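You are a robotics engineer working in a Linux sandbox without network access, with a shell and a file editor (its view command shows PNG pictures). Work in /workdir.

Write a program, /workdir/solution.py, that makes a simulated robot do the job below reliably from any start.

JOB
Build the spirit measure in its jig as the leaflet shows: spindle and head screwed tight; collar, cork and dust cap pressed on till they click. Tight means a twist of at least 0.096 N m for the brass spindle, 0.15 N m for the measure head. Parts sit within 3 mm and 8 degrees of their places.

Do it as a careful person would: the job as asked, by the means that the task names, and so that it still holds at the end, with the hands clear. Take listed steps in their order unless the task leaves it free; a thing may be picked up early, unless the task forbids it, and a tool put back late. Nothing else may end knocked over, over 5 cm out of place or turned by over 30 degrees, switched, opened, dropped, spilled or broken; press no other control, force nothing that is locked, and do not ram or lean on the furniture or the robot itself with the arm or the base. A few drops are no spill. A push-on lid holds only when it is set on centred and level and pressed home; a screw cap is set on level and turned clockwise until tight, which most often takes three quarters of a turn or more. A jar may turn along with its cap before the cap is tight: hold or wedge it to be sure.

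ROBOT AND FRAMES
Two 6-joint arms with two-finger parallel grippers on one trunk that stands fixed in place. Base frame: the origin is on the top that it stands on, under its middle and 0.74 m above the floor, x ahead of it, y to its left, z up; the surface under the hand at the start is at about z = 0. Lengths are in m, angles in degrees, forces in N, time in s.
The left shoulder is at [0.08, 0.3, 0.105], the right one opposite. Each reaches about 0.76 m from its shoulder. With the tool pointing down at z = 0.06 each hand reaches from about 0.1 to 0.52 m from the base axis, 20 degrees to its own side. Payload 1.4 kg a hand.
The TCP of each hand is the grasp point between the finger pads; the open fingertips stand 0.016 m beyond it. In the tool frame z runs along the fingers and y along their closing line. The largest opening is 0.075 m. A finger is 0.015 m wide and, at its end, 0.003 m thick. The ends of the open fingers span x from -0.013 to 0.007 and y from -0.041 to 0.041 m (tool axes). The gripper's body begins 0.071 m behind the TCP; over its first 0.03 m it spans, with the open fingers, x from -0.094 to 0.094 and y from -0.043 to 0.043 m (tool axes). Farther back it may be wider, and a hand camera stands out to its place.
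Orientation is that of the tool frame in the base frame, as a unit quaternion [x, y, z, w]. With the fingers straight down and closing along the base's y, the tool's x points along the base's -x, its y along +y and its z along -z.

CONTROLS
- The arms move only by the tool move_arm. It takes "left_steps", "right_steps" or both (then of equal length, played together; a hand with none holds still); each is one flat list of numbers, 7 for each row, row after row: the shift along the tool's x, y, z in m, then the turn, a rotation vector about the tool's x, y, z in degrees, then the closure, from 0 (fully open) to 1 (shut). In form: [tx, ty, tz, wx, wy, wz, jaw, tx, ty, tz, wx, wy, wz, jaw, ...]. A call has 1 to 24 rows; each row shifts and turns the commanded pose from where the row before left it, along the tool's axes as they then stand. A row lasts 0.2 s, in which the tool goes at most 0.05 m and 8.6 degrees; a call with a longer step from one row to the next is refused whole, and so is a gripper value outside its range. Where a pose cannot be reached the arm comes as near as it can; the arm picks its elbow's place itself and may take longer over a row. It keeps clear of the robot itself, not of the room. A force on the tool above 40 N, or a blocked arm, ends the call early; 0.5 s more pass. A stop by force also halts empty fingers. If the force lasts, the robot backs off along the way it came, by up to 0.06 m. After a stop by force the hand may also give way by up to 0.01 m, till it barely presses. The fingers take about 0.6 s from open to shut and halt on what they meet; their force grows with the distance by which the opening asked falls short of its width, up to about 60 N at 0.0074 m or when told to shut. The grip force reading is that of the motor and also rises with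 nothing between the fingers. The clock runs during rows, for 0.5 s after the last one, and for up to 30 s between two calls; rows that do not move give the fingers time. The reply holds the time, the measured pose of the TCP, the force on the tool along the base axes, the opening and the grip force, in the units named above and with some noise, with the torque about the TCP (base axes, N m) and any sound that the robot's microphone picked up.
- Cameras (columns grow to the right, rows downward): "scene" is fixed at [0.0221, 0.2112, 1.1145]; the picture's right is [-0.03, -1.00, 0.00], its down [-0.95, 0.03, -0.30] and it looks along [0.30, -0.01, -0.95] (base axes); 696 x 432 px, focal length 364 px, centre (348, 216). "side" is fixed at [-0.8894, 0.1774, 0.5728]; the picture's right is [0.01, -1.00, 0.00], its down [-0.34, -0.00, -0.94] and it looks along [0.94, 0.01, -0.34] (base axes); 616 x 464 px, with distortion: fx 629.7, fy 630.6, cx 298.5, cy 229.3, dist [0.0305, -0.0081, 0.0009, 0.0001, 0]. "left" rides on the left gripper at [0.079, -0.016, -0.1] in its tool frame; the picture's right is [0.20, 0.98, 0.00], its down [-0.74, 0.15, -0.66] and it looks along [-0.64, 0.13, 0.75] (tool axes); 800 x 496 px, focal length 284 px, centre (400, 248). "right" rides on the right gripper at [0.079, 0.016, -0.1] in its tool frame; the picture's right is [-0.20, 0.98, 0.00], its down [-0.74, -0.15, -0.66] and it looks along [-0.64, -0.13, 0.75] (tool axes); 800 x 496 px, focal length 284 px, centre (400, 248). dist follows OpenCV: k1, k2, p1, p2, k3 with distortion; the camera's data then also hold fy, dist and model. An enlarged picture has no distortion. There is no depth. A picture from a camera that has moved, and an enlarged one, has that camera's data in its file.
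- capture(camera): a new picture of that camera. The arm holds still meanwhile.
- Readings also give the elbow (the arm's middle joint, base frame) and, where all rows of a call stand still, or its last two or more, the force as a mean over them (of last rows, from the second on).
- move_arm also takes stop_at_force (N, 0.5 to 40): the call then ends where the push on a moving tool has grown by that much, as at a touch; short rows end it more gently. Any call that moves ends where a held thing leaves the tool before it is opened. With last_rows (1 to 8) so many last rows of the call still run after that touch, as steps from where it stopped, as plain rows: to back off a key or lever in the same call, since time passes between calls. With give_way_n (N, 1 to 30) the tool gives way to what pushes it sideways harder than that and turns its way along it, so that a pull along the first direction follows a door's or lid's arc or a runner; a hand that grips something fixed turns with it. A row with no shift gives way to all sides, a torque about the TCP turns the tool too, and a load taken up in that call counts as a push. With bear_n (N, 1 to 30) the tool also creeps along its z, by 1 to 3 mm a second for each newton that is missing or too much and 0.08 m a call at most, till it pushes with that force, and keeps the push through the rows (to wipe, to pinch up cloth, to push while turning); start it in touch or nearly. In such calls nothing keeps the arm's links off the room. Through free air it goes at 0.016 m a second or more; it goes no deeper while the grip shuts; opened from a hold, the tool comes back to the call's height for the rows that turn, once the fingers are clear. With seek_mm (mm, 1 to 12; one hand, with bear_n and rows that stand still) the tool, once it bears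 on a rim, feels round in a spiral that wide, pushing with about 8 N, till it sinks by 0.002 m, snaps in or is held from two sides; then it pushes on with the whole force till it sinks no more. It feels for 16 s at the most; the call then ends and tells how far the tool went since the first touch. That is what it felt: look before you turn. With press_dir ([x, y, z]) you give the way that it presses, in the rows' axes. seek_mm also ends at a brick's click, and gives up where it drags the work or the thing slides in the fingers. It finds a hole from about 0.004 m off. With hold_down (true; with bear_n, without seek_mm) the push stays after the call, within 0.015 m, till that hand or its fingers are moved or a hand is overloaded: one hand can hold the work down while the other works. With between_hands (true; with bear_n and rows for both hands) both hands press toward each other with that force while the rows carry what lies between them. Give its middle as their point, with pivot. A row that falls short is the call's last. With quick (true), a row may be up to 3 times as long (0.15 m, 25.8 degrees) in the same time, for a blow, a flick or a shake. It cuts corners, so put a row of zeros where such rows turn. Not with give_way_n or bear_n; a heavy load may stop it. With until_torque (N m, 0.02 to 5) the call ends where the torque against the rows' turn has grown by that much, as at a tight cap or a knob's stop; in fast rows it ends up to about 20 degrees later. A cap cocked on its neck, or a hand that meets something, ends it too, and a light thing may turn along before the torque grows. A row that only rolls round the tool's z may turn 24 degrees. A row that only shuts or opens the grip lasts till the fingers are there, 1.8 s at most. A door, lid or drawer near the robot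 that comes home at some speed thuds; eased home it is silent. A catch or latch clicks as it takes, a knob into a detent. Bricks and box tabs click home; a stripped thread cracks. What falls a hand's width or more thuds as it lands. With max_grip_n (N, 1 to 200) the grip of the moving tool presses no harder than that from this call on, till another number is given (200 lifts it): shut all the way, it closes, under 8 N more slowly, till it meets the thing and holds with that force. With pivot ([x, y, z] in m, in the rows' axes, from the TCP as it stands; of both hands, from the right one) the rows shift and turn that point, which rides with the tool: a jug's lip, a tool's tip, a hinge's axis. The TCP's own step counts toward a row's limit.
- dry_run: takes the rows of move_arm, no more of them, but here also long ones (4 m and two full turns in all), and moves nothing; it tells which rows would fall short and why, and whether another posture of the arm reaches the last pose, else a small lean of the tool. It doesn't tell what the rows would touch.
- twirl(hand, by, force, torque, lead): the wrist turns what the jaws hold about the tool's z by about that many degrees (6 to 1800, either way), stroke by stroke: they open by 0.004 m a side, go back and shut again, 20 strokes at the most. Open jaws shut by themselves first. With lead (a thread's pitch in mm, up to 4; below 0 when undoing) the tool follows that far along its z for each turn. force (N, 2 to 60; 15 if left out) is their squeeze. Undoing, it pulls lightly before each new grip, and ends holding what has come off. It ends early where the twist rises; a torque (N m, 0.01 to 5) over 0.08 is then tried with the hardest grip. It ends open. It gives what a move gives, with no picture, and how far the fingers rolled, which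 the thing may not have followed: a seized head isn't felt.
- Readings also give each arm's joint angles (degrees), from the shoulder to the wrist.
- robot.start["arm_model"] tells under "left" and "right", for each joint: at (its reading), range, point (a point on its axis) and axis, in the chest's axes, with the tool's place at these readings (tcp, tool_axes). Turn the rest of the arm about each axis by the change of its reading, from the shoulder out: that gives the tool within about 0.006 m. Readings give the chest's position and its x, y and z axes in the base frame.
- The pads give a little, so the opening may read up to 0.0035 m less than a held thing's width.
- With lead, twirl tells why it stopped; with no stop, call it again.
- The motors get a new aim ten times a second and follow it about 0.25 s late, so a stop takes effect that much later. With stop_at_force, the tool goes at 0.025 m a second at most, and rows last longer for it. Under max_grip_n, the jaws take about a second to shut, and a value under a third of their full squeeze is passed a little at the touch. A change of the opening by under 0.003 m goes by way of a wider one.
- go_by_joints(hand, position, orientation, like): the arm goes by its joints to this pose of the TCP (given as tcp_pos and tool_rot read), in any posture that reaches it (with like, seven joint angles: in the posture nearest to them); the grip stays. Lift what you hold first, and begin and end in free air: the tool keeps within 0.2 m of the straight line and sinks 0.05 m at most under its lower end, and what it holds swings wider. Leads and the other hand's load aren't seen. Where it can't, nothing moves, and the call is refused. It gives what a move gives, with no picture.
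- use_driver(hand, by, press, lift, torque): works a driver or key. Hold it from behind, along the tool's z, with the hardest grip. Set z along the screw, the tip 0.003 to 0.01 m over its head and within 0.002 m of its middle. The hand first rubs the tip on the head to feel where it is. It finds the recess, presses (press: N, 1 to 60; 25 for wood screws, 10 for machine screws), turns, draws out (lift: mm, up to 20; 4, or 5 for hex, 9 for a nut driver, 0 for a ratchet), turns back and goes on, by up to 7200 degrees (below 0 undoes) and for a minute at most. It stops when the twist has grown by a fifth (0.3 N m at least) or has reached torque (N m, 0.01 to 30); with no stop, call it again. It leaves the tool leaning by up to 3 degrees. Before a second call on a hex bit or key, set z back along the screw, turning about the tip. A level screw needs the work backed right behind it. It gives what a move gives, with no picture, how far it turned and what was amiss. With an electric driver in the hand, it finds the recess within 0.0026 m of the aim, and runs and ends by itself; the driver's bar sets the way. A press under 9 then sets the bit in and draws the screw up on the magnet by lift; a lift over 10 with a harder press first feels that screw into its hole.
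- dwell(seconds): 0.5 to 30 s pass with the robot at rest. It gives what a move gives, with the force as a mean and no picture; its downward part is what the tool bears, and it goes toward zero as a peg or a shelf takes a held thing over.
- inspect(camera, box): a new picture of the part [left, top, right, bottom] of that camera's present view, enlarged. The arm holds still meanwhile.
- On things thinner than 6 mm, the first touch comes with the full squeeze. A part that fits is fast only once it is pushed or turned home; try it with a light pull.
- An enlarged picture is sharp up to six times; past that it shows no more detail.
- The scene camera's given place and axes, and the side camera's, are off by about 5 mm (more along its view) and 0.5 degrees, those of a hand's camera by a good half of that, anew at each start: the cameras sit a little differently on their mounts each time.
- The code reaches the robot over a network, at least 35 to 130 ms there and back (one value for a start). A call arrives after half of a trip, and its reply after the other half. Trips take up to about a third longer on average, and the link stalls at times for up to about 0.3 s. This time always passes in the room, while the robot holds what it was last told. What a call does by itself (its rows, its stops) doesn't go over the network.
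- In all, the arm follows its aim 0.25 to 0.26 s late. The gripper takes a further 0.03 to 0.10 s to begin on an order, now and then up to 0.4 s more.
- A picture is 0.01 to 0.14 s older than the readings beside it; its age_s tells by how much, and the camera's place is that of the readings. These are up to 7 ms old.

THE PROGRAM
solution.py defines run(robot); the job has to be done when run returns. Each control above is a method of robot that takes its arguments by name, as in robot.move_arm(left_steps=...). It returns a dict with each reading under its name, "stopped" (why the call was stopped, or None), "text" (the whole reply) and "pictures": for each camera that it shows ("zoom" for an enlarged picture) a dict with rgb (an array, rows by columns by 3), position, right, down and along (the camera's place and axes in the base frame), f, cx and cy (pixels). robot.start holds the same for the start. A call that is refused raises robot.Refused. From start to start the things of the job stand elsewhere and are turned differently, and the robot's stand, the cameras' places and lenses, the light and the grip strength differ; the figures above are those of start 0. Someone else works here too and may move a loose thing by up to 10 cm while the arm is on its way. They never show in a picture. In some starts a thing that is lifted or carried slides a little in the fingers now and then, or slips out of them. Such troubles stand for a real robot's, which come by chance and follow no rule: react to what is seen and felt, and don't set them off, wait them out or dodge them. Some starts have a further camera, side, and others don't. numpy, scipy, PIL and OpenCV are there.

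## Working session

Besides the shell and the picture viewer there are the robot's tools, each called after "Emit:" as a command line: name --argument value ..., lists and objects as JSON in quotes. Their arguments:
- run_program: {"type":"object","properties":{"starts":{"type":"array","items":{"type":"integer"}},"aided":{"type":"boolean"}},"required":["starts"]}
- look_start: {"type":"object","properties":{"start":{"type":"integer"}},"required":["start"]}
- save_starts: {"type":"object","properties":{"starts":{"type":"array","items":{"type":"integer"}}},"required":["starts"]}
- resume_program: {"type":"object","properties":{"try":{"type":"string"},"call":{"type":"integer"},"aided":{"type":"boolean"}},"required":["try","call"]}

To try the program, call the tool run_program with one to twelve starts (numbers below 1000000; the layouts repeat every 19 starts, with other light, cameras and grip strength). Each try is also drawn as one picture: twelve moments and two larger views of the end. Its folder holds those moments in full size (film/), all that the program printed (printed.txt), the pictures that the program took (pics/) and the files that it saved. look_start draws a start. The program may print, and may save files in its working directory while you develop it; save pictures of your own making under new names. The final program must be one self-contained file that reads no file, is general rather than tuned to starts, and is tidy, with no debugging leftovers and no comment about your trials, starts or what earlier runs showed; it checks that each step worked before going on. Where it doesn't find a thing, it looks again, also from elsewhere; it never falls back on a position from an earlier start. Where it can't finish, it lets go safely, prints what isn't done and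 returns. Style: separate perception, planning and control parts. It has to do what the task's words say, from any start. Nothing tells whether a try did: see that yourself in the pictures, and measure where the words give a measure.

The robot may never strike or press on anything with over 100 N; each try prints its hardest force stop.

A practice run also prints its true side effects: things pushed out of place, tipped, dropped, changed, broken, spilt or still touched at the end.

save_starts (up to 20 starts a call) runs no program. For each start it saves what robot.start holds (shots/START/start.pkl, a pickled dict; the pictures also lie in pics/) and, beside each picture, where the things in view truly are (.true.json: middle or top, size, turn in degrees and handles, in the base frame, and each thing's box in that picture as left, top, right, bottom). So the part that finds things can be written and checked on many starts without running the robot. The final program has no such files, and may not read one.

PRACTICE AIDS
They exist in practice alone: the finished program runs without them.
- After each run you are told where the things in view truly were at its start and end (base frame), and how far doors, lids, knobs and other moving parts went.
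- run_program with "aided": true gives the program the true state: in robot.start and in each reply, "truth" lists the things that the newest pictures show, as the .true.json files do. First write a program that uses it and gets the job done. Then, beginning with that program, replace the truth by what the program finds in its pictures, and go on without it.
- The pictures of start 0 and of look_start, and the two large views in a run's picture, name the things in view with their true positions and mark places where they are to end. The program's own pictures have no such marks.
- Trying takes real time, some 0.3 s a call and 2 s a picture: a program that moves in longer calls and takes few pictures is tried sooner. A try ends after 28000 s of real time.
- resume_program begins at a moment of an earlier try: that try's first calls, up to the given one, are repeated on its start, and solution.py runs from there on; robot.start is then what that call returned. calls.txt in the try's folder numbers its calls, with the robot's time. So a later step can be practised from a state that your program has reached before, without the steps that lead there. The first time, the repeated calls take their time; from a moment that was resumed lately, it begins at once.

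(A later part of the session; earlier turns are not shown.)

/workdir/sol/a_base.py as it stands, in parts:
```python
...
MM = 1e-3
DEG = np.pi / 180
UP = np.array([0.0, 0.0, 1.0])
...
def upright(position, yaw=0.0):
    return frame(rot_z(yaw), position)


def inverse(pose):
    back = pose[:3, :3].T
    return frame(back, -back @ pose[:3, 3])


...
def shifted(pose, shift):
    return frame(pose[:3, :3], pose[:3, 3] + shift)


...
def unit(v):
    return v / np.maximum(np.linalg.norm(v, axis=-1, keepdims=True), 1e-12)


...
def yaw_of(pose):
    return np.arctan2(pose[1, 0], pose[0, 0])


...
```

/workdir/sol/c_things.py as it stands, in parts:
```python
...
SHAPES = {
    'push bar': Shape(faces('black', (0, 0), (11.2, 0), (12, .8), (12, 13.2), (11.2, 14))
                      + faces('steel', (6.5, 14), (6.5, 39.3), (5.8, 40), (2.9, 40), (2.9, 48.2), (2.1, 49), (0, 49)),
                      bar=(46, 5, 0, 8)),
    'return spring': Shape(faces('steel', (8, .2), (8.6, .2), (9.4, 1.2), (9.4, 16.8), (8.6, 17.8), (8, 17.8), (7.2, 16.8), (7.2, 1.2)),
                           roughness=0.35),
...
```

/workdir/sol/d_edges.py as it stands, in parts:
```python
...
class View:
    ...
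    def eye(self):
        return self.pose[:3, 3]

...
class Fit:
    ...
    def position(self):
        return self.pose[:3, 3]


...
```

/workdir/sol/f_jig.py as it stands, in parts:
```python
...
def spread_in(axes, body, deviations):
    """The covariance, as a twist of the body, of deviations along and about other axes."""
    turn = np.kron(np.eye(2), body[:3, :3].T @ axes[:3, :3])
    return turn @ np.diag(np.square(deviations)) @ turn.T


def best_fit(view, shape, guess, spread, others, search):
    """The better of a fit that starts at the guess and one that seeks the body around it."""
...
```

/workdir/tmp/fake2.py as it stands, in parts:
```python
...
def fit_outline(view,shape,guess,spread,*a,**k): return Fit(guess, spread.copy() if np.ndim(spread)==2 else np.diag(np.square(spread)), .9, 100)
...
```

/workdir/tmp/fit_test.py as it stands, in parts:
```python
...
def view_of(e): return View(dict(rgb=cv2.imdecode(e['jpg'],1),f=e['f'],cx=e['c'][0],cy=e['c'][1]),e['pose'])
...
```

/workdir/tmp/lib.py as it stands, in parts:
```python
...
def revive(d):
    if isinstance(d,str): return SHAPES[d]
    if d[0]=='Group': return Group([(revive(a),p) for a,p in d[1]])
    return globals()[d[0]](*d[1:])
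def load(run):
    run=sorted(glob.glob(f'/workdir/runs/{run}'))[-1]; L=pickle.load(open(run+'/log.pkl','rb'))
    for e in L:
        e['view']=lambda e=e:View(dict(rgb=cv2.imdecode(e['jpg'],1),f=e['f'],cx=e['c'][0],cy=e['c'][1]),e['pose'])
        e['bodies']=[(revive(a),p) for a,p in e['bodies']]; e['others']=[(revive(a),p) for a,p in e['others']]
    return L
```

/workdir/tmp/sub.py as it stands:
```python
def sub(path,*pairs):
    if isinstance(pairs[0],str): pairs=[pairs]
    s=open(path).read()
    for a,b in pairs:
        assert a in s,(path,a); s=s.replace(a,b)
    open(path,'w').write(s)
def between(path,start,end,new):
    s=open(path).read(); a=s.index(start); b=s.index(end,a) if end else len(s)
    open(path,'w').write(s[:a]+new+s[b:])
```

```bash
cd /workdir; cat sol/m_eyes.py sol/n_hands.py
```

```text
def part_corners(name, pose):
    shape = SHAPES[name]
    return apply(pose, [(x * shape.extent, y * shape.radius, z) for x in (-1, 1) for y in (-1, 1)
                        for z in (0, shape.height)])


class Inspector:
    """Measures single parts, loose, held or built in, with a hand's camera."""

    def __init__(self, room):
        self.room = room

    def locate(self, arm, name, before=None):
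        """Corrects a loose part's pose, perhaps building on an earlier fit; None if it is not there."""
        guess, doubt = self.room.loose[name], 25 * MM if before is None else 3 * MM
        spread = standing_spread(name, doubt)
        if before is not None:
            spread = before.covariance + np.diag(np.square([.8 * MM, .8 * MM, .5 * MM, .3 * DEG, .3 * DEG, .3 * DEG]))
        view = arm.look(part_corners(name, guess), doubt)
        fit = best_fit(view, SHAPES[name], guess, spread, [arm.fingers, *self.room.bodies((name,))], doubt)
        note('locate', name, fit.support, (fit.position - guess[:3, 3]) * 1000, 'z', fit.position[2] * 1000, view=view, bodies=[(SHAPES[name], fit.pose)], others=[arm.fingers])
        if fit.support < 0.3:
            return None
        self.room.loose[name] = fit.pose
        return fit

    def measure_hold(self, arm, name, doubt):
        """Corrects the pose of the part in the hand; False if it was not made out."""
        shape, held = arm.load
        view = arm.look(part_corners(name, arm.pose @ held), 4 * doubt)
        fit = fit_held(view, name, arm.pose, held, [arm.fingers], doubt)
        new = inverse(arm.pose) @ fit.pose
        note('held', name, fit.support, new[:3, 3] * 1000, (new - held)[:3, 3] * 1000, new[:2, 2] / DEG, view=view, bodies=[(shape, fit.pose)], others=[arm.fingers])
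        if fit.support < 0.3:
            return False
        arm.load = shape, new
        return True

    def check_hold(self, arm, name, view):
        """Measures the part in the hand anew if the view shows that it has slid."""
        shape, held = arm.load
        fit = fit_held(view, name, arm.pose, held, [arm.fingers], 0.7 * MM)
        slid = np.linalg.norm(fit.position - apply(arm.pose, held[:3, 3]))
        note('check', fit.support, slid * 1000)
        if fit.support < 0.3 or slid > 0.8 * MM + shape.roughness:
            self.measure_hold(arm, name, 2 * MM)

    def stack(self):
        """The jig with all that is in it."""
        return Group([(Jig(), np.eye(4))] + [(SHAPES[name], pose) for name, pose in self.room.built.items()])

    def stack_corners(self):
        top = stack_top(self.room)
        half = Jig.HALF if top < 0.08 else Jig.BLOCK[:2]
        return apply(self.room.jig, np.vstack([level_border(*half, max(top - 0.09, 0), 0.02), UP * top]))

    def fit_stack(self, view, jig, others):
        """The jig's pose in a view, from the outline of all that is built."""
        middle = frame(None, UP * max(stack_top(self.room) - 0.04, 0))
        stack = Group([(self.stack(), inverse(middle))])
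        fit = best_fit(view, stack, jig @ middle, np.array([1.5 * MM, 1.5 * MM, 0.8 * MM, *[.4 * DEG] * 3]), others, 4 * MM)
        note('stack', fit.support, untwist(inverse(self.room.jig @ middle) @ fit.pose) * np.repeat([1000, 1 / DEG], 3), view=view, bodies=[(stack, fit.pose)], others=others)
        return fit.pose @ inverse(middle)

    def sight_axis(self, arm, name, jig):
        """The jig's pose and that of the part which guides the held one, as this hand sees them."""
        room, guide = self.room, STEPS[name].guide
        shape, held = arm.load
        view = arm.look(np.vstack([self.stack_corners(), part_corners(name, arm.pose @ held)]), 5 * MM)
        self.check_hold(arm, name, view)
        others = [arm.fingers, (shape, arm.pose @ arm.load[1])]
        jig = self.fit_stack(view, jig, others)
        if guide == 'jig':
            return jig, jig
        others += [(SHAPES[other], jig @ pose) for other, pose in room.built.items() if other != guide]
        spread = np.array([.4 * MM, .4 * MM, .15 * MM, .15 * DEG, .15 * DEG, .3 * DEG])
        fit = fit_outline(view, SHAPES[guide], jig @ room.built[guide], spread, others, reach=1.0 * MM)
        note('guide', fit.support, fit.points, (inverse(jig) @ fit.pose)[:3, 3] * 1000, (inverse(jig) @ fit.pose)[:2, 2] / DEG)
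        return jig, fit.pose

    def measure_seat(self, arm, name, jig, guess):
        """The jig's pose, and the fit in the jig's frame of a part that stands about at the guess there."""
        shape = SHAPES[name]
        view = arm.look(np.vstack([self.stack_corners(), part_corners(name, jig @ guess)]), 8 * MM)
        jig = self.fit_stack(view, jig, [arm.fingers, (shape, jig @ guess)])
        spread = np.array([.4 * MM, .4 * MM, 3 * MM, 1 * DEG, 1 * DEG, 1 * DEG])
        fit = best_fit(view, shape, jig @ guess, spread, [arm.fingers, (self.stack(), jig)], 8 * MM)
        note('seat', name, fit.support, (inverse(jig) @ fit.pose)[:3, 3] * 1000, (inverse(jig) @ fit.pose)[:2, 2] / DEG, view=view, bodies=[(self.stack(), jig), (shape, fit.pose)], others=[arm.fingers])
        fit.pose = inverse(jig) @ fit.pose
        return jig, fit


class Handler:
    """Takes parts from the table and puts them down."""
    GRIP = 20

    def __init__(self, room, inspector):
        self.room, self.inspector = room, inspector

    def take(self, arm, name, grasp):
        room = self.room
        arm.set_opening(wide_opening(name))
        arm.travel(grasp.hover)
        fit = self.inspector.locate(arm, name)
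        if fit is None:
            raise Failure(f'the {name} is not where it was seen')
        fit.covariance += np.diag(np.square([1 * MM, 1 * MM, 1 * MM, 0, 0, 0]))
        fit = self.inspector.locate(arm, name, fit) or fit
        for attempt in range(5):
            goal = grasp_pose(name, room.loose[name], grasp.heading, grasp.tilt)
            tip = UP * FINGERTIP
            miss = rot_z(-grasp.heading) @ (apply(goal, tip) - apply(arm.pose, tip))
            note('reach', miss * 1000)
            if np.all(abs(miss) < np.array([2.5, 2, 1.0 if STEPS[name].grip < 2 else 1.6]) * MM):
                break
            if np.linalg.norm(miss) > 5 * MM:
                arm.slide(goal)
                fit = self.inspector.locate(arm, name, fit) or fit
            else:
                arm.nudge(arm.correction(goal, tip, 2 * DEG))
        held = centred(inverse(arm.pose) @ room.loose[name], name)
        arm.shut(self.GRIP)
        note('shut', name, arm.opening * 1000, arm._reading[arm.hand + '_finger_force'])
        if not -4.5 * MM < arm.opening - STEPS[name].width * MM < 2 * MM:
            raise Failure(f'the fingers missed the {name}')
        del room.loose[name]
        arm.load = SHAPES[name], held
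        arm.slide(shifted(arm.pose, grasp.retreat))
        self.inspector.measure_hold(arm, name, 0.7 * MM)

    def put_down(self, arm, name, grasp, spot):
        held = arm.load[1]
        yaw = grasp.heading - heading_and_tilt(inverse(held))[0]
        goal = upright(spot, yaw) @ inverse(held)
        arm.travel(shifted(goal, grasp.retreat))
        self.inspector.check_hold(arm, name, arm.look(part_corners(name, arm.pose @ held)))
        goal = upright(spot, yaw) @ inverse(arm.load[1])
        arm.slide(shifted(goal, UP * 5 * MM))
        foot = arm.load[1][:3, 3]
        for _ in range(5):
            before = apply(arm.pose, foot)[2]
            arm.dip(foot, 4 * MM)
            note('lower', before * 1000, apply(arm.pose, foot)[2] * 1000)
            if before - apply(arm.pose, foot)[2] < 1.5 * MM:
                break
        part = arm.pose @ arm.load[1]
        self.room.loose[name] = upright(part[:3, 3] * [1, 1, 0], yaw_of(part))
        arm.open_to(wide_opening(name))
        arm.withdraw(grasp.retreat)


class Fitter:
    """Puts the part that a hand holds into the jig."""
    SEARCH = np.array([(0, 0), (0, 0), (.9, 0), (-.9, 0), (0, .9), (0, -.9), (1.6, 0), (-1.6, 0), (0, 0)]) * MM

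    def __init__(self, room, inspector, arm, name):
        self.room, self.inspector, self.arm, self.name, self.step = room, inspector, arm, name, STEPS[name]
        self.entry, self.seat = self.step.entry * MM, self.step.seat * MM
        self.plan = plan_fitting(room, arm.hand, name, arm.load[1])
        if self.plan is None:
            raise Failure(f'the {name} cannot be brought to the jig as it is held')
        self.yaw, self.jig = self.plan.yaw, room.jig
        self.axis = room.jig @ room.built.get(self.step.guide, np.eye(4))
        self.held = arm.load[1]

    @property
    def foot(self):
        return self.held[:3, 3]

    @property
    def height(self):
        """The height of the part's foot in the jig."""
        return apply(inverse(self.jig), apply(self.arm.pose, self.foot))[2]

    def on_axis(self, height, yaw=None):
        """The tool's pose with the part's foot on the axis at that height in the jig."""
        base = apply(inverse(self.jig), self.axis[:3, 3])[2]
        part = self.axis @ upright(UP * (height - base), (self.yaw if yaw is None else yaw) - yaw_of(self.axis))
        return part @ inverse(self.held)

    def hold(self, held):
        self.held, self.arm.load = held, (SHAPES[self.name], held)

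    def look(self):
        self.jig, self.axis = self.inspector.sight_axis(self.arm, self.name, self.jig)
        self.held = self.arm.load[1]
        if SHAPES[self.name].bar is not None:
            self.yaw += wrap(yaw_of(self.jig) - self.yaw, np.pi)

    def bring(self):
        arm, top = self.arm, stack_top(self.room)
        arm.travel(self.on_axis(top + 8 * MM))
        self.look()
        if top > self.entry + 2 * MM:
            for _ in range(3):
                if np.linalg.norm(apply(self.on_axis(self.height) - arm.pose, self.foot)) < 1.2 * MM:
                    break
                arm.nudge(arm.correction(self.on_axis(self.height), self.foot))
        arm.slide(self.on_axis(self.entry + 4.5 * MM), 8 * MM)

    def line_up(self, offset):
        """Brings the foot over the entry, onto the arc along which the shoulder will lower it."""
        arm, moves = self.arm, 0
        self.look()
        for attempt in range(10):
            arc = arm.chain.jacobian(apply(arm.pose, self.foot))[:3, 1]
            gap = np.clip(self.height - self.entry, 2.3 * MM, 5.5 * MM)
            goal = shifted(self.on_axis(self.entry + gap), arc / arc[2] * [1, 1, 0] * (gap + 0.5 * MM) + offset)
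            miss = apply(goal - arm.pose, self.foot)
            turn = np.linalg.norm(untwist(goal @ inverse(arm.pose))[3:])
            note('line', miss * 1000, turn / DEG, 'over', (self.height - self.entry) * 1000)
            if np.linalg.norm(miss) < (0.5 + 0.04 * attempt) * MM and turn < 1.8 * DEG:
                return
            if np.linalg.norm(miss) > 5 * MM or turn > 4 * DEG:
                arm.slide(goal, 5 * MM)
                moves += 4
            else:
                arm.nudge(arm.correction(goal, self.foot))
                moves += 1
            if moves >= 4:
                self.look()
                moves = 0

    def sink(self):
        """Lowers the part onto the entry and pushes lightly; True if it has gone in."""
        arm, inside = self.arm, self.entry - self.step.depth * MM
        arm.dip(self.foot, self.height - self.entry + 4.5 * MM)
        self.report('dip')
        if self.height > inside - 0.7 * MM and self.step.action != 'let in':
            arm.lean_on(self.foot, -UP * 3.5)
            self.report('lean')
        if self.height < inside - 2 * MM:
            return True
        self.look()
        self.report('seen')
        if self.step.action == 'let in':
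            return np.linalg.norm(apply(inverse(self.axis) @ arm.pose, self.foot)[:2]) < 1.0 * MM
        return self.height < inside

    def judge_distance(self):
        """A part that stands on the entry shows how its distance from the camera was misjudged."""
        sight = unit(self.foot - self.arm.mount[:3, 3])
        farther = (self.entry - self.height) / (self.arm.pose[2, :3] @ sight)
        most = 6 * SHAPES[self.name].roughness
        note('farther', farther * 1000)
        self.hold(shifted(self.held, sight * np.clip(0.8 * farther, -most, most)))

    def enter(self):
        for ahead, across in self.SEARCH:
            self.line_up(rot_z(heading_and_tilt(self.arm.pose)[0]) @ [ahead, across, 0])
            if self.sink():
                return
            if self.step.action != 'let in':
                self.judge_distance()
            self.arm.dip(self.foot, self.height - self.entry - 4.5 * MM)
        raise Failure(f'the {self.name} does not go in')

    def report(self, word):
        arm = self.arm
        local = apply(inverse(self.axis), apply(arm.pose, self.foot))
        note(word, 'h', self.height * 1000, 'off', local[:2] * 1000, 'lean', lean_of(inverse(self.axis) @ arm.pose @ self.held) / DEG, 'w', arm.opening * 1000, arm._reading[arm.hand + '_wrist_force'], (arm.command - arm.joints) / DEG)

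    def lower(self, height):
        self.arm.slide(self.on_axis(height - 1.5 * MM), 4 * MM, free=False)
        self.report('lower')
        if self.height > height + 1 * MM:
            self.arm.lean_on(self.foot, -UP * 4)
            self.report('lean')

    @property
    def clicked(self):
        return [sound for sound in self.arm.sounds if sound in ('snap', 'pop')][-1:] == ['snap']

    def press(self):
        self.arm.shut(38)
        for force in (4, 8, 12, 16, 20, 24):
            if self.clicked:
                break
            self.arm.lean_on(self.foot, -UP * force)
            self.report('press %d' % force)
        self.arm.lean_on(self.foot, -UP * 2)
        self.report('eased')

    def stroke_poses(self, height, drop=0.0):
        shares = np.linspace(0, 1, int(np.ceil(self.plan.stroke / (8 * DEG))) + 1)
        return [self.on_axis(height - drop * share, self.yaw - self.plan.stroke * share) for share in shares]

    def grip_anew(self, height):
        """Opens, turns back and takes hold again; gives the part's height as it is then seen."""
        arm = self.arm
        arm.open_to(self.step.width * MM + 14 * MM)
        self.held = self.first_held
        arm.follow(self.stroke_poses(height)[-2::-1])
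        self.jig, fit = self.inspector.measure_seat(arm, self.name, self.jig, upright(UP * height))
        self.axis = self.jig @ upright(fit.position)
        height = fit.position[2]
        if np.linalg.norm(apply(self.on_axis(height) - arm.pose, self.foot)) > 2.5 * MM:
            arm.nudge(arm.correction(self.on_axis(height), self.foot))
        arm.shut(self.squeeze)
        self.hold(centred(inverse(arm.pose) @ self.on_axis(height) @ self.first_held, self.name))
        self.report('shut')
        return height

    def screw(self):
        arm, height, twists = self.arm, self.height, []
        self.first_held, self.squeeze = self.held, self.step.squeeze
        for stroke in range(int(9 * 2 * np.pi / self.plan.stroke)):
            twists.append(arm.turn(self.stroke_poses(height, 0.5 * MM)[1:], self.foot, -UP * 2.5))
            self.report('stroke %d twist %.3f' % (stroke, twists[-1]))
            if stroke > 2 and min(twists[-2:]) - np.median(twists[:-2]) > 1.2 * self.step.twist:
                break
            height = self.grip_anew(height)
            TRUE(self.name)
        for self.squeeze in OVER.get(self.name, ()):
            height = self.grip_anew(height)
            TRUE(self.name)
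            self.report('over %d twist %.3f' % (self.squeeze, arm.turn(self.stroke_poses(height)[1:9], self.foot, -UP * 2.5)))
            arm.open_to(self.step.width * MM + 14 * MM)
            arm.follow(self.stroke_poses(height)[8:])
        arm.open_to(self.step.width * MM + 14 * MM)
        self.held = self.first_held
        back = self.stroke_poses(height)[::-1]
        arm.follow(back[:1 + int(np.argmin([abs(stance_of(arm.hand, pose)[3]) for pose in back]))])

    def let_go(self):
        arm, room = self.arm, self.room
        yaw = yaw_of(inverse(self.jig) @ arm.pose @ self.held)
        arm.open_to(wide_opening(self.name))
        top = max(stack_top(room), self.seat + SHAPES[self.name].height)
        arm.withdraw(UP * (top + 6 * MM - apply(arm.pose, UP * FINGERTIP)[2]))
        _, fit = self.inspector.measure_seat(arm, self.name, self.jig, upright(UP * self.seat, yaw))
        room.built[self.name] = upright([*np.clip(fit.position[:2], -0.7 * MM, 0.7 * MM), self.seat], yaw_of(fit.pose))

    def run(self):
        self.arm.sounds.clear()
        self.bring()
        self.enter()
        CHECKPOINT(self.name + ' in', self)
        self.finish()

    def finish(self):
        if self.step.action == 'set':
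            self.lower(self.seat)
        if self.step.action == 'press':
            self.lower(self.seat + 2 * MM)
            self.press()
        if self.step.action == 'screw':
            self.screw()
        self.let_go()
```

```bash
cd /workdir; cat tmp/dev.py tmp/run_b.py tmp/fake2.py mk.sh tmp/nv.sh tmp/sub.py
```

```text
import pickle, time
np.set_printoptions(precision=2, suppress=True, linewidth=220)
LOG = []; TEXT = []; DATA = []; ROBOT = [None]; CLOCK = [0.0]
def fmt(a):
    if isinstance(a, (float, np.floating)): return '%.2f' % a
    return str(a)
def note(*words, view=None, bodies=(), others=()):
    line = '%5.0f ' % CLOCK[0] + ' '.join(fmt(w) for w in words)
    if view is not None:
        im = view.rgb.clip(0, 255).astype(np.uint8)
        LOG.append(dict(text=line, jpg=cv2.imencode('.webp', im, [cv2.IMWRITE_WEBP_QUALITY, 101])[1], f=view.focal, c=view.centre, pose=view.pose, bodies=[(describe(s), p) for s, p in bodies], others=[(describe(s), p) for s, p in others]))
        line = '[%d] ' % (len(LOG) - 1) + line
    TEXT.append(line)
def describe(s):
    for n, t in SHAPES.items():
        if t is s: return n
    if isinstance(s, Group): return ('Group', [(describe(a), p) for a, p in s.bodies])
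    if isinstance(s, Fingers): return (type(s).__name__, s.half * 2)
    return (type(s).__name__,)
class Spy:
    def __init__(s, robot): s._r = robot; s.start = robot.start; s.Refused = robot.Refused; s.truth = {t['name']: t for t in robot.start.get('truth', [])}; s.n = 0; ROBOT[0] = s
    def __getattr__(s, name):
        def call(**k):
            r = getattr(s._r, name)(**k); s.n += 1
            CLOCK[0] = r.get('time_s', CLOCK[0])
            s.truth.update({t['name']: t for t in r.get('truth', [])})
            extra = [l for l in r['text'].split('\n') if l and not l.startswith(('left_', 'right_', 'time_s', 'chest')) and 'joints allow' not in l and 'stops so far' not in l] if name not in ('inspect', 'capture') else []
            if extra or r.get('stopped'): note('  call', s.n, name, str(r.get('stopped'))[:80], [e[:110] for e in extra if not e.startswith('stopped')])
            return r
        return call
def save():
    pickle.dump(LOG, open('log.pkl', 'wb')); pickle.dump(DATA, open('data.pkl', 'wb')); open('notes.txt', 'w').write('\n'.join(TEXT) + '\n')
WORLD = {}; OVER = {}
def TRUE(name):
    t = ROBOT[0].truth.get(name)
    if t: note('   true', name, t['foot_top_z'], 'yaw', t['yaw'], 'tilt', t['tilt'], t['centre'][:2])
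def CHECKPOINT(label, extra=None):
    room, arms = WORLD['room'], WORLD['arms']
    plain = lambda o, skip: {k: v for k, v in o.__dict__.items() if k not in skip}
    state = dict(n=ROBOT[0].n, cal=room.calibration.__dict__, room=plain(room, ['calibration']), more=WORLD.get('more', lambda: None)(),
                 arms={h: (plain(a, ['robot', 'room', 'calibration', 'friction', 'load', '_reading', '_lens']), a.friction.__dict__, a.load and (describe(a.load[0]), a.load[1]),
                           {k: v for k, v in a._lens.items() if k != 'rgb'}) for h, a in arms.items()})
    if isinstance(extra, Fitter): state['fitter'] = (extra.arm.hand, plain(extra, ['room', 'inspector', 'arm', 'step', 'plan']), extra.plan.__dict__)
    WORLD.setdefault('ck', {})[ROBOT[0].n] = pickle.dumps(state)
    pickle.dump(WORLD['ck'], open('ck.pkl', 'wb')); note('checkpoint', label, 'call', ROBOT[0].n)
def restore(robot, run, n):
    state = pickle.loads(pickle.load(open('/workdir/runs/%s/ck.pkl' % run, 'rb'))[n])
    room = Room(Calibration()); room.calibration.__dict__.update(state['cal']); room.__dict__.update(state['room']); arms = {}
    for h, (d, f, load, lens) in state['arms'].items():
        a = arms[h] = Arm.__new__(Arm); a.__dict__.update(d); a.robot, a.room, a.calibration = robot, room, room.calibration
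        a.friction = Friction(h); a.friction.__dict__.update(f); a.load = load and (SHAPES[load[0]], load[1]); a._reading = robot.start
        a._lens = dict(lens, rgb=np.zeros((496, 800, 3), np.uint8))
    robot.n = n
    return room, arms, state
def truth_line(robot, names):
    robot.capture(camera='scene')
    for n in names: TRUE(n)
def truth_pose(t):
    return upright(np.array(t['centre']) - UP * SHAPES[t['name']].height / 2, t['yaw'] * DEG)
def run(robot):
    robot = Spy(robot)
    try:
        room = Room(Calibration()); arms = {h: Arm(robot, h, room) for h in SIDES}; look = Lookout(robot, room, arms)
        WORLD.update(room=room, arms=arms)
        look.find_fixtures([look.scene_sight()])
        for a in arms.values(): look.park(a)
        s = look.scene_sight(3); note('scene', view=s.view); LOG[-1]['seen'] = s.seen > 0; LOG[-1]['truth'] = dict(robot.truth)
        look.find_fixtures([s])
        for name, t in robot.truth.items():
            if name in SHAPES: room.loose[name] = truth_pose(t)
        t = robot.truth['seal rest']; room.rest = upright(np.array(t['centre']) * [1, 1, 0], t['yaw'] * DEG)
        lay = room.loose['push bar'][0, 3]
        if abs(lay - .244) < .004: OVER['brass spindle'] = (30, 45, 60)
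        if abs(lay - .218) < .004 or abs(lay - .292) < .004: OVER['measure head'] = (15, 20, 30, 45, 60)
        insp = Inspector(room); handler = Handler(room, insp); ready = set(); last = [None]
        def use(hand):
            a = arms[hand]
            if last[0] is not None and last[0] is not a: look.park(last[0])
            last[0] = a
            if hand not in ready:
                look.calibrate(a); ready.add(hand)
                v = room.calibration.values[a.hand]; note(a.hand, v[:18] / DEG, v[18:21] * 1000, v[21:] / DEG, room.jig[:2, 3] * 1000)
                w = look.hand_sight(a); note('wide', view=w.view); LOG[-1]['seen'] = w.seen > 0; LOG[-1]['truth'] = dict(robot.truth)
            return a
        for h in sorted(SIDES, key=lambda h: -stance_of(h, room.jig)[0]): use(h)
        for name in list(STEPS)[:UPTO]:
          for attempt in range(3):
            note('=====', name); CHECKPOINT(name)
            try:
                g = plan_direct(room, name, room.loose[name], list(SIDES))
                if g is None:
                    take, put = plan_relay(room, name, list(SIDES)); a = use(take.hand)
                    spot = (put.pose @ inverse(take.pose) @ room.loose[name])[:3, 3] * [1, 1, 0]
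                    note('relay', take.hand, take.tilt / DEG, spot)
                    handler.take(a, name, take); handler.put_down(a, name, put, spot)
                    g = plan_direct(room, name, room.loose[name], list(SIDES))
                a = use(g.hand); note('grasp', g.hand, g.tilt / DEG, g.heading / DEG)
                handler.take(a, name, g)
                Fitter(room, insp, a, name).run()
                truth_line(robot, [name])
                break
            except Failure as e:
                note('FAILURE', name, e); a = last[0]
                if a.load is not None or attempt == 2: raise
                note('  at', a.pose[:3, 3], 'opening', a.opening)
                a.open_to(FULL_OPENING); a.withdraw(UP * 0.06); CHECKPOINT('trouble')
                w = look.hand_sight(a); note('wide', view=w.view); LOG[-1]['seen'] = w.seen > 0; LOG[-1]['truth'] = dict(robot.truth)
                look.park(a)
                s = look.scene_sight(3); note('scene', view=s.view); LOG[-1]['seen'] = s.seen > 0; LOG[-1]['truth'] = dict(robot.truth)
                TRUE(name)
                if robot.truth[name]['tilt'] > 10: raise
                for n, t in robot.truth.items():
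                    if n in SHAPES and n not in room.built: room.loose[n] = truth_pose(t)
        look.park(last[0])
        truth_line(robot, list(STEPS))
    except Failure as e:
        print('FAILED', e)
    finally:
        save()
UPTO = 11; VIEWS = 8
# stand-in robot with stubbed vision, for catching programming errors in planning and control
exec(open('solution.py').read())
import sys,os
N=int(sys.argv[1]); LAY=pickle.load(open('/workdir/tmp/layouts.pkl','rb'))[N%19]
class Fake:
    class Refused(Exception): pass
    def __init__(s,n):
        s.start=pickle.load(open(f'/workdir/shots/{n}/start.pkl','rb')); s.start['truth']=list(LAY.values()); s.r=dict(s.start); s.p={h:read_pose(h,s.r) for h in SIDES}
        s.m={h:inverse(s.p[h])@camera_pose(s.r['pictures'][h]) for h in SIDES}; s.r['stopped']=None
    def upd(s,h):
        q=np.degrees(joints_for(h,s.p[h])); g=SIDES[h]
        s.r.update({h+'_tcp_pos':s.p[h][:3,3],h+'_tool_rot':Rotation.from_matrix(s.p[h][:3,:3]).as_quat(),h+'_joint angles':[-g*q[0],q[1],0,q[2],q[3],90-g*q[4],-g*q[5]]})
    def move_arm(s,**k):
        for h in SIDES:
            rows=np.reshape(k.get(h+'_steps',[]),(-1,7)); assert len(rows)<=24
            for r in rows:
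                assert np.linalg.norm(r[:3])<=.05 and np.linalg.norm(r[3:6])<=8.6
                s.p[h]=s.p[h]@twist(np.r_[r[:3],np.radians(r[3:6])]); s.r[h+'_gripper_width']=.075*(1-r[6]) or STEPS[CUR[0]].width*MM; s.r['time_s']+=.2
            if len(rows): s.upd(h)
        s.r['time_s']+=.6; s.r['text']=''; return dict(s.r)
    def capture(s,camera):
        p=dict(s.start['pictures'][camera])
        if camera in SIDES: C=s.p[camera]@s.m[camera]; p.update(position=C[:3,3],right=C[:3,0],down=C[:3,1],along=C[:3,2])
        return dict(pictures={camera:p},text='')
    def inspect(s,camera,box):
        p=s.capture(camera)['pictures'][camera]; H,W=p['rgb'].shape[:2]; k=W/(box[2]-box[0])
        p.update(rgb=cv2.resize(p['rgb'][box[1]:box[3],box[0]:box[2]],(W,H)),f=p['f']*k,cx=(p['cx']-box[0])*k,cy=(p['cy']-box[1])*k)
        return dict(pictures={'zoom':p},text='')
CUR=[None]
_take=Handler.take
def take(self,arm,name,grasp): CUR[0]=name; return _take(self,arm,name,grasp)
Handler.take=take
def fit_outline(view,shape,guess,spread,*a,**k): return Fit(guess, spread.copy() if np.ndim(spread)==2 else np.diag(np.square(spread)), .9, 100)
def fit_jig(view,guess,others,doubt): return Fit(guess,np.eye(6)*1e-6,.9,100)
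_note=note
def note(*w,**k):
    _note(*w)
    if 'view' in k: LOG.append({})
os.chdir('/tmp'); t=time.time()
try: run(Fake(N))
finally: open('/tmp/fake_notes.txt','w').write('\n'.join(TEXT)); print('\n'.join(l[:200] for l in TEXT if any(w in l for w in ('=====','grasp','relay','FAIL','stroke 1 ','lag','over 30')))[:5000],time.time()-t, CLOCK)
room=WORLD['room']
for h,a in WORLD['arms'].items(): print(h, a.joints/DEG, stance_of(h,a.pose)*[1,1/DEG,1,1/DEG,1/DEG], stance_of(h,room.jig)[:2])
#!/bin/sh
# usage: mk.sh extra files...   builds a development solution.py
cd /workdir; cat sol/[a-y]_*.py tmp/dev.py "$@" > solution.py; python -c "import ast;ast.parse(open('solution.py').read())"
#!/bin/sh
# usage: nv.sh run 'from pattern'
sed -n "/$2/,\$p" runs/$1/notes.txt | grep -v 'check \|guide\|stack \|line \|checkpoint' | awk '/ lag /{l=$0; sub(/.*lag/,"",l); sub(/\].*/,"]",l); next} /stroke|over [0-9]+ tw/{sub(/ w .*/,""); printf "%s lag%s\n",$0,l; next} /shut h/{next} /(dip|lean|seen|lower|press [0-9]+|eased) h/{sub(/\] \[.*/,"]"); print; next} {print}' | cut -c1-170
def sub(path,*pairs):
    if isinstance(pairs[0],str): pairs=[pairs]
    s=open(path).read()
    for a,b in pairs:
        assert a in s,(path,a); s=s.replace(a,b)
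    open(path,'w').write(s)
def between(path,start,end,new):
    s=open(path).read(); a=s.index(start); b=s.index(end,a) if end else len(s)
    open(path,'w').write(s[:a]+new+s[b:])
```

```bash
cd /workdir; cat tmp/fit_test.py; cat tmp/lib.py; cat show.py; ls runs; python -c "
import pickle
L=pickle.load(open('tmp/layouts.pkl','rb'))
print(set(n for l in L.values() for n in l))
print(L[0]['push bar'])"
```

```text
exec(open('/workdir/tmp/lib.py').read())
import os
if not os.path.exists('tmp/fitset.pkl'):
    S=[]
    for run in sorted(glob.glob('runs/013_start*')+glob.glob('runs/012_start*')):
        L=pickle.load(open(run+'/log.pkl','rb'))
        for i,e in enumerate(L):
            m=re.search(r' (locate|held) (.*?) ([\d.]+) \[',e['text'])
            if m and float(m[3])>.15: S.append(dict(e,kind=m[1],name=m[2],support=float(m[3]),id=run[5:]+':%d'%i))
    pickle.dump(S,open('tmp/fitset.pkl','wb'))
S=pickle.load(open('tmp/fitset.pkl','rb'))
def view_of(e): return View(dict(rgb=cv2.imdecode(e['jpg'],1),f=e['f'],cx=e['c'][0],cy=e['c'][1]),e['pose'])
if __name__=='__main__':
  # look for better optima than the logged ones
  t=time.time()
  for e in S:
    v=view_of(e); shape=SHAPES[e['name']]; pose=e['bodies'][0][1]; others=[(revive(a),p) for a,p in e['others']]
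    sight=unit(pose[:3,3]-v.eye); best=None
    for d in (0,-3,3,-6,6,-10,10):
        g=shifted(pose,sight*d*MM)
        f=fit_outline(v,shape,g,np.array([3*MM,3*MM,3*MM,1.5*DEG,1.5*DEG,3*DEG if shape.bar is not None else .1*DEG]),others,search=4*MM)
        if best is None or f.support>best.support: best=f
    e['best']=best.pose; e['bestsup']=best.support
    off=(best.position-pose[:3,3]); 
    if best.support>e['support']+.12: print(e['id'],e['kind'],e['name'],'%.2f -> %.2f'%(e['support'],best.support),off*1000,'depth %.1f'%(off@sight*1000),flush=True)
  print(len(S),time.time()-t)
  pickle.dump(S,open('tmp/fitset.pkl','wb'))
  for n in SHAPES:
    for k in ('locate','held'):
        E=[e for e in S if e['name']==n and e['kind']==k]
        if E: print(n,k,len(E),np.percentile([e['bestsup'] for e in E],[0,10,50,90]), 'depth diff',np.percentile([(e['best']-e['bodies'][0][1])[:3,3]@unit(e['best'][:3,3]-e['pose'][:3,3])*1000 for e in E],[10,50,90]))
import glob,pickle,json,sys,time
for _f in sorted(glob.glob('/workdir/sol/[a-y]_*.py')): exec(compile(open(_f).read(),_f,'exec'))
np.set_printoptions(precision=2,suppress=True,linewidth=200)
def sheet(ims,cols,path='/workdir/tmp/a.png'):
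    H=max(i.shape[0] for i in ims); W=max(i.shape[1] for i in ims); g=np.zeros((-(-len(ims)//cols)*H,cols*W,3),np.uint8)
    for k,i in enumerate(ims): g[k//cols*H:k//cols*H+i.shape[0],k%cols*W:k%cols*W+i.shape[1]]=i
    cv2.imwrite(path,g[...,::-1])
def draw(view,bodies,others=(),text='',flip=False,k=1):
    im=view.rgb.clip(0,255).astype(np.uint8).copy()
    if k!=1: im=cv2.resize(im,None,fx=k,fy=k,interpolation=cv2.INTER_CUBIC if k>1 else cv2.INTER_AREA)
    for j,(s,p) in enumerate(bodies):
        o=Outline(view,s,p,[b for b in list(bodies)+list(others) if b[0] is not s])
        for q in view.pixels(apply(p,o.points))*k-.5: cv2.circle(im,tuple(int(v*16) for v in q),12,[(0,255,255),(255,0,255),(255,255,0)][j%3],-1,cv2.LINE_AA,4)
    if flip: im=im[::-1,::-1].copy()
    cv2.putText(im,text,(3,14),0,.5,(255,255,0)); return im
def revive(d):
    if isinstance(d,str): return SHAPES[d]
    if d[0]=='Group': return Group([(revive(a),p) for a,p in d[1]])
    return globals()[d[0]](*d[1:])
def load(run):
    run=sorted(glob.glob(f'/workdir/runs/{run}'))[-1]; L=pickle.load(open(run+'/log.pkl','rb'))
    for e in L:
        e['view']=lambda e=e:View(dict(rgb=cv2.imdecode(e['jpg'],1),f=e['f'],cx=e['c'][0],cy=e['c'][1]),e['pose'])
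        e['bodies']=[(revive(a),p) for a,p in e['bodies']]; e['others']=[(revive(a),p) for a,p in e['others']]
    return L
#!/usr/bin/env python3
# usage: show.py cols scale run:idx,idx ...
exec(open('/workdir/tmp/lib.py').read())
import os
if os.path.exists('/workdir/tmp/a.png'): os.remove('/workdir/tmp/a.png')
ims=[]
for a in sys.argv[3:]:
    r,ix=a.split(':'); L=load(r)
    for i in ix.split(','):
        for j in (range(int(i.split('-')[0]),int(i.split('-')[1])+1) if '-' in i else [int(i)]):
            e=L[j]; v=e['view'](); ims.append(draw(v,e['bodies'],e['others'],text=f"{r[-7:]}[{j}] "+e['text'][:60],flip=v.size[0]==800,k=float(sys.argv[2])))
sheet(ims,int(sys.argv[1]))
002_start17
004_start4
005_start23
005_start4
005_start42
006_start4
007_start10
007_start8
008_start4
009_start0
009_start1
009_start14
009_start15
009_start5
009_start7
010_start13
010_start16
010_start9
011_start10
011_start13
011_start5
012_start10
012_start13
012_start4
012_start9
013_start1
013_start10
013_start11
013_start13
013_start2
013_start4
013_start7
013_start9
{'seal rest', 'green seal', 'red seal', 'return spring', 'tapered cork', 'push bar', 'dust cap', 'copper collar', 'chrome housing', 'leaflet', 'sight tube', 'measure head', 'brass spindle'}
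{'name': 'push bar', 'centre': [0.258, 0.138, 0.025], 'size': [0.092, 0.024, 0.049], 'yaw': 127.0, 'tilt': 0, 'foot_top_z': [0.0, 0.049]}
```

```bash
cd /workdir; python - <<'E'
exec(open('tmp/sub.py').read())
between('sol/f_jig.py','def best_fit','def centred','''def best_fit(view, shape, guess, spread, others, search):
    """The better of a fit that starts at the guess and one that seeks the body around it."""
    near = fit_outline(view, shape, guess, spread, others)
    if near.support > 0.7:
        return near
    sought = fit_outline(view, shape, guess, spread, others, search=search)
    return sought if sought.support > near.support + 0.05 else near


def fit_part(view, name, guess, spread, others, search):
    """A part's best fit. The rims of wide parts also fit, less well, at wrong distances, so several are tried."""
    shape = SHAPES[name]
    best = first = best_fit(view, shape, guess, spread, others, search)
    if shape.extent > 15 * MM and 0.15 < first.support < 0.7:
        sight = unit(first.position - view.eye)
        along = np.r_[sight @ guess[:3, :3], 0, 0, 0] * 2.5 * MM
        for farther in np.array([-3, 3, -6, 6]) * MM:
            other = fit_outline(view, shape, guess, spread + np.outer(along, along), others,
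                                start=shifted(first.pose, sight * farther))
            if other.support > max(best.support, first.support + 0.08):
                best = other
    return best


def standing_spread(name, doubt):
    """How far off a part that stands on the table or on the rest may be."""
    turn = 0.1 * DEG if SHAPES[name].bar is None else 6 * DEG
    return np.diag(np.square([doubt, doubt, 2.5 * MM, 0.6 * DEG, 0.6 * DEG, turn]))


def held_spread(name, tool, guess, doubt):
    """How far off a part may be between the fingers, which centre it and leave it free in their plane."""
    spread = spread_in(tool, guess, [doubt, 0.3 * MM, doubt, 0.5 * DEG, doubt / 0.04, 0.7 * DEG])
    if SHAPES[name].bar is not None:
        spread[5, 5] += (3 * DEG) ** 2
    return spread


def fit_held(view, name, tool, held, others, doubt):
    """The pose of a part between the fingers, where it was or farther down if it has slid."""
    guess = tool @ held
    best = first = fit_part(view, name, guess, held_spread(name, tool, guess, doubt), others, 4 * doubt)
    if first.support < 0.65:
        for slide in np.array([3, 6, 10, 15]) * MM:
            lower = shifted(guess, -UP * slide)
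            other = best_fit(view, SHAPES[name], lower, held_spread(name, tool, lower, 1.2 * MM), others, 3 * MM)
            if other.support > max(best.support, first.support + 0.1):
                best = other
    return best


''')
E
cat > tmp/fit_test2.py <<'E'
exec(open('/workdir/tmp/fit_test.py').read().split("if __name__")[0])
rng=np.random.default_rng(0); R={}; t=time.time()
mode=sys.argv[1]
for e in S:
    if e['bestsup']<.4: continue
    v=view_of(e); n=e['name']; others=[(revive(a),p) for a,p in e['others']]; best=e['best']; sight=unit(best[:3,3]-v.eye)
    if e['kind']=='held' and mode=='held':
        tool=others[0][1]
        for lab,sh in (('same',0*UP),('deep',sight*rng.choice([-4,4])*MM),('slid',UP*rng.uniform(4,8)*MM)):
            g=shifted(best,sh); f=fit_held(v,n,tool,inverse(tool)@g,others,.7*MM)
            R.setdefault((n,lab),[]).append((np.linalg.norm(f.position-best[:3,3])*1000,f.support-e['bestsup']))
    if e['kind']=='locate' and mode=='locate' and rng.random()<.5:
        g=upright(best[:3,3]+rng.normal(size=3)*[4,4,2.5]*MM,yaw_of(best)); f=fit_part(v,n,g,standing_spread(n,25*MM),others,25*MM)
        R.setdefault((n,'loc'),[]).append((np.linalg.norm(f.position-best[:3,3])*1000,f.support-e['bestsup']))
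for k in sorted(R): a=np.array(R[k]); print(k,np.round(np.sort(a[:,0]),1), 'dsup %.2f %.2f'%(a[:,1].min(),a[:,1].max()))
print(time.time()-t)
E
(python tmp/fit_test2.py held > tmp/o1.txt &  python tmp/fit_test2.py locate > tmp/o2.txt; wait); cat tmp/o1.txt tmp/o2.txt
```

```text
('brass spindle', 'deep') [ 2.9  3.   3.1  3.2  3.3  3.4  3.4  3.5  3.5  3.6  3.6 10.7 10.8] dsup -0.13 0.34
('brass spindle', 'same') [ 0.   0.1  0.1  0.1  0.2  0.2  0.2  0.2  0.3  0.4  0.5 10.1 10.3] dsup -0.02 0.34
('brass spindle', 'slid') [ 0.6  1.5  1.5  1.6  1.6  1.6  1.7  2.6  2.6  2.8  3.9  9.2 10.5] dsup -0.03 0.34
('chrome housing', 'deep') [0.  0.1 0.1 0.1 0.1 0.1 0.1 0.1 0.2 0.3 0.5] dsup -0.03 0.00
('chrome housing', 'same') [0.  0.  0.  0.  0.  0.  0.  0.  0.  0.1 0.1] dsup -0.01 0.00
('chrome housing', 'slid') [0.  0.  0.  0.  0.  0.1 0.1 0.1 0.1 0.2 0.2] dsup -0.01 0.00
('copper collar', 'deep') [3.1] dsup -0.01 -0.01
('copper collar', 'same') [0.3] dsup -0.01 -0.01
('copper collar', 'slid') [2.4] dsup 0.01 0.01
('dust cap', 'deep') [3.5] dsup -0.00 -0.00
('dust cap', 'same') [0.2] dsup -0.00 -0.00
('dust cap', 'slid') [0.8] dsup 0.00 0.00
('green seal', 'deep') [2.2 2.2 2.3 2.6 2.6 2.7 2.8 3.  3.  3.6 3.9] dsup -0.09 -0.01
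('green seal', 'same') [0.  0.  0.1 0.1 0.1 0.1 0.1 0.1 0.1 0.1 0.2] dsup -0.00 0.01
('green seal', 'slid') [0.2 0.2 0.4 0.4 0.5 0.5 1.2 1.2 1.6 2.6 7.2] dsup -0.10 0.01
('measure head', 'deep') [0.  0.  0.  0.1 0.1 0.6 0.6 2.4 2.9 3.  3.  3.9] dsup -0.06 0.11
('measure head', 'same') [0.  0.  0.  0.1 0.1 0.1 0.1 0.1 0.1 0.2 0.2 1.1] dsup -0.02 0.11
('measure head', 'slid') [0.  0.  0.1 0.1 0.1 0.2 0.3 0.8 0.9 1.7 2.2 2.7] dsup -0.06 0.11
('push bar', 'deep') [0.1 0.2 0.3 0.4 0.5 0.5 0.9 2.8 2.8 2.8 2.8 3.1 3.9] dsup -0.17 0.02
('push bar', 'same') [0.  0.  0.1 0.1 0.1 0.1 0.1 0.2 0.2 0.3 0.6 0.7 1.9] dsup -0.08 0.07
('push bar', 'slid') [0.1 0.1 0.2 0.3 0.4 0.6 0.6 0.6 0.7 1.1 2.9 3.2 3.6] dsup -0.09 0.11
('red seal', 'deep') [1.6 1.8 1.9 1.9 2.1 2.1 2.2] dsup -0.11 -0.02
('red seal', 'same') [0.  0.  0.  0.  0.1 0.1 0.1] dsup -0.00 0.00
('red seal', 'slid') [0.1 0.1 0.2 0.2 0.2 1.5 3.7] dsup -0.30 0.00
('return spring', 'deep') [3.8 3.8 3.9 3.9 3.9 3.9 3.9 3.9 4.  4.  4.1 4.1 4.1] dsup -0.12 0.01
('return spring', 'same') [0.  0.  0.  0.  0.  0.  0.  0.  0.1 0.1 0.1 0.1 0.1] dsup -0.02 0.01
('return spring', 'slid') [0.3 0.5 0.7 0.8 0.8 0.9 0.9 0.9 0.9 1.1 1.2 1.3 1.9] dsup -0.08 0.04
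('sight tube', 'deep') [0.2 1.2 1.2 1.3 1.5 1.7 1.8 2. ] dsup -0.07 0.01
('sight tube', 'same') [0.  0.  0.1 0.1 0.1 0.1 0.1 0.1] dsup -0.02 0.00
('sight tube', 'slid') [0.1 0.1 0.2 0.2 0.2 0.3 0.4 0.8] dsup -0.01 0.01
('tapered cork', 'deep') [2.1] dsup -0.03 -0.03
('tapered cork', 'same') [0.1] dsup -0.03 -0.03
('tapered cork', 'slid') [0.1] dsup -0.01 -0.01
29.174602031707764
('brass spindle', 'loc') [0.2 0.3 0.3 0.4 0.5 0.8 1.2 1.3 1.6 1.6 1.7 2.7 2.8] dsup -0.02 0.00
('chrome housing', 'loc') [0.  0.  0.1 0.1 0.1 0.1 0.1 0.1 0.1 0.1 0.1 0.1 0.1 0.2 0.2 0.2 4.  7.6] dsup -0.31 0.00
('copper collar', 'loc') [0.2 0.4 1.1 1.1] dsup -0.14 -0.00
('dust cap', 'loc') [0.3] dsup -0.00 -0.00
('green seal', 'loc') [0.  0.1 0.1 0.2 0.2 0.2 0.2 0.3 0.3 0.4 0.4 0.4 0.5 0.8 0.9] dsup -0.03 0.01
('measure head', 'loc') [0.2 0.2 0.2 0.5 0.7 0.9 0.9 1.1 1.1 1.3 1.3 1.5 1.9] dsup -0.16 -0.00
('push bar', 'loc') [0.1 0.2 0.3 0.3 0.3 0.4 0.4 0.5 0.5 0.6 0.9 1.  1.2 1.4 3.5] dsup -0.13 0.03
('red seal', 'loc') [0.  0.  0.  0.  0.1 0.1 0.1 0.1 0.1 0.1 0.2 0.2 0.2] dsup -0.00 0.01
('return spring', 'loc') [0.6 0.7 0.7 0.8 0.9 0.9 1.4 1.5 1.9 2.3 2.4 2.7 3.4 3.8 4.1] dsup -0.05 0.02
('sight tube', 'loc') [0.  0.1 0.1 0.2 0.3 0.3 0.4 0.4 0.4 0.4 0.5 0.6] dsup -0.03 0.01
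('tapered cork', 'loc') [0.2 0.9 2.1] dsup -0.01 0.03
16.45225691795349
```

```bash
cd /workdir; python - <<'E'
exec(open('tmp/sub.py').read())
between('sol/f_jig.py','def fit_held','def centred','''def fit_held(view, name, tool, held, others, doubt):
    """The pose of a part between the fingers, where it was or farther down if it has slid."""
    guess = tool @ held
    spread = held_spread(name, tool, guess, doubt)
    best = first = fit_part(view, name, guess, spread, others, 4 * doubt)
    sunk = guess[2, 3] - first.position[2] > 1.2 * MM
    if first.support < 0.65 or sunk:
        spread = spread + spread_in(np.eye(4), guess, [0, 0, 6 * MM, 0, 0, 0])
        to_beat = first.support + (-0.02 if sunk else 0.1)
        for slide in np.array([3, 6, 10, 15]) * MM:
            other = fit_outline(view, SHAPES[name], guess, spread, others, 3 * MM, start=shifted(guess, -UP * slide))
            if other.support > to_beat:
                best, to_beat = other, other.support
    return best


''')
E
python tmp/fit_test2.py held | grep -v deep
```

```text
('brass spindle', 'same') [ 0.   0.1  0.1  0.1  0.2  0.2  0.2  0.2  0.3  0.4  0.5 10.1 10.6] dsup -0.02 0.35
('brass spindle', 'slid') [ 0.   0.1  0.1  0.2  0.2  0.3  0.3  0.3  0.4  0.6  0.7 10.1 10.5] dsup -0.02 0.35
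('chrome housing', 'same') [0.  0.  0.  0.  0.  0.  0.  0.  0.  0.1 0.1] dsup -0.01 0.00
('chrome housing', 'slid') [0.  0.  0.  0.  0.  0.  0.  0.  0.  0.1 0.1] dsup -0.01 0.00
('copper collar', 'same') [0.3] dsup -0.01 -0.01
('copper collar', 'slid') [0.4] dsup -0.01 -0.01
('dust cap', 'same') [0.2] dsup -0.00 -0.00
('dust cap', 'slid') [0.3] dsup -0.00 -0.00
('green seal', 'same') [0.  0.  0.1 0.1 0.1 0.1 0.1 0.1 0.1 0.1 0.2] dsup -0.00 0.01
('green seal', 'slid') [0.  0.1 0.1 0.1 0.1 0.2 0.2 0.2 0.2 0.3 0.4] dsup -0.01 0.02
('measure head', 'same') [0.  0.  0.  0.1 0.1 0.1 0.1 0.1 0.1 0.2 0.2 1.1] dsup -0.02 0.11
('measure head', 'slid') [0.  0.  0.  0.  0.1 0.1 0.1 0.2 0.3 0.6 1.  1.2] dsup -0.01 0.12
('push bar', 'same') [0.  0.  0.1 0.1 0.1 0.1 0.1 0.1 0.2 0.2 0.3 0.7 1.9] dsup -0.08 0.03
('push bar', 'slid') [0.  0.  0.  0.1 0.1 0.1 0.1 0.2 0.2 0.3 1.5 1.6 3.2] dsup -0.09 0.08
('red seal', 'same') [0.  0.  0.  0.  0.1 0.1 0.1] dsup -0.00 0.00
('red seal', 'slid') [0.  0.1 0.1 0.1 0.1 0.1 0.1] dsup -0.00 0.00
('return spring', 'same') [0.  0.  0.  0.  0.  0.  0.  0.  0.1 0.1 0.1 0.1 0.1] dsup -0.02 0.01
('return spring', 'slid') [0.  0.  0.  0.  0.  0.1 0.1 0.1 0.1 0.1 0.1 0.2 0.3] dsup -0.02 0.01
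('sight tube', 'same') [0.  0.  0.1 0.1 0.1 0.1 0.1 0.1] dsup -0.02 0.00
('sight tube', 'slid') [0.  0.  0.1 0.1 0.1 0.1 0.1 0.2] dsup -0.02 0.00
('tapered cork', 'same') [0.1] dsup -0.03 -0.03
('tapered cork', 'slid') [0.2] dsup -0.03 -0.03
30.030303478240967
```

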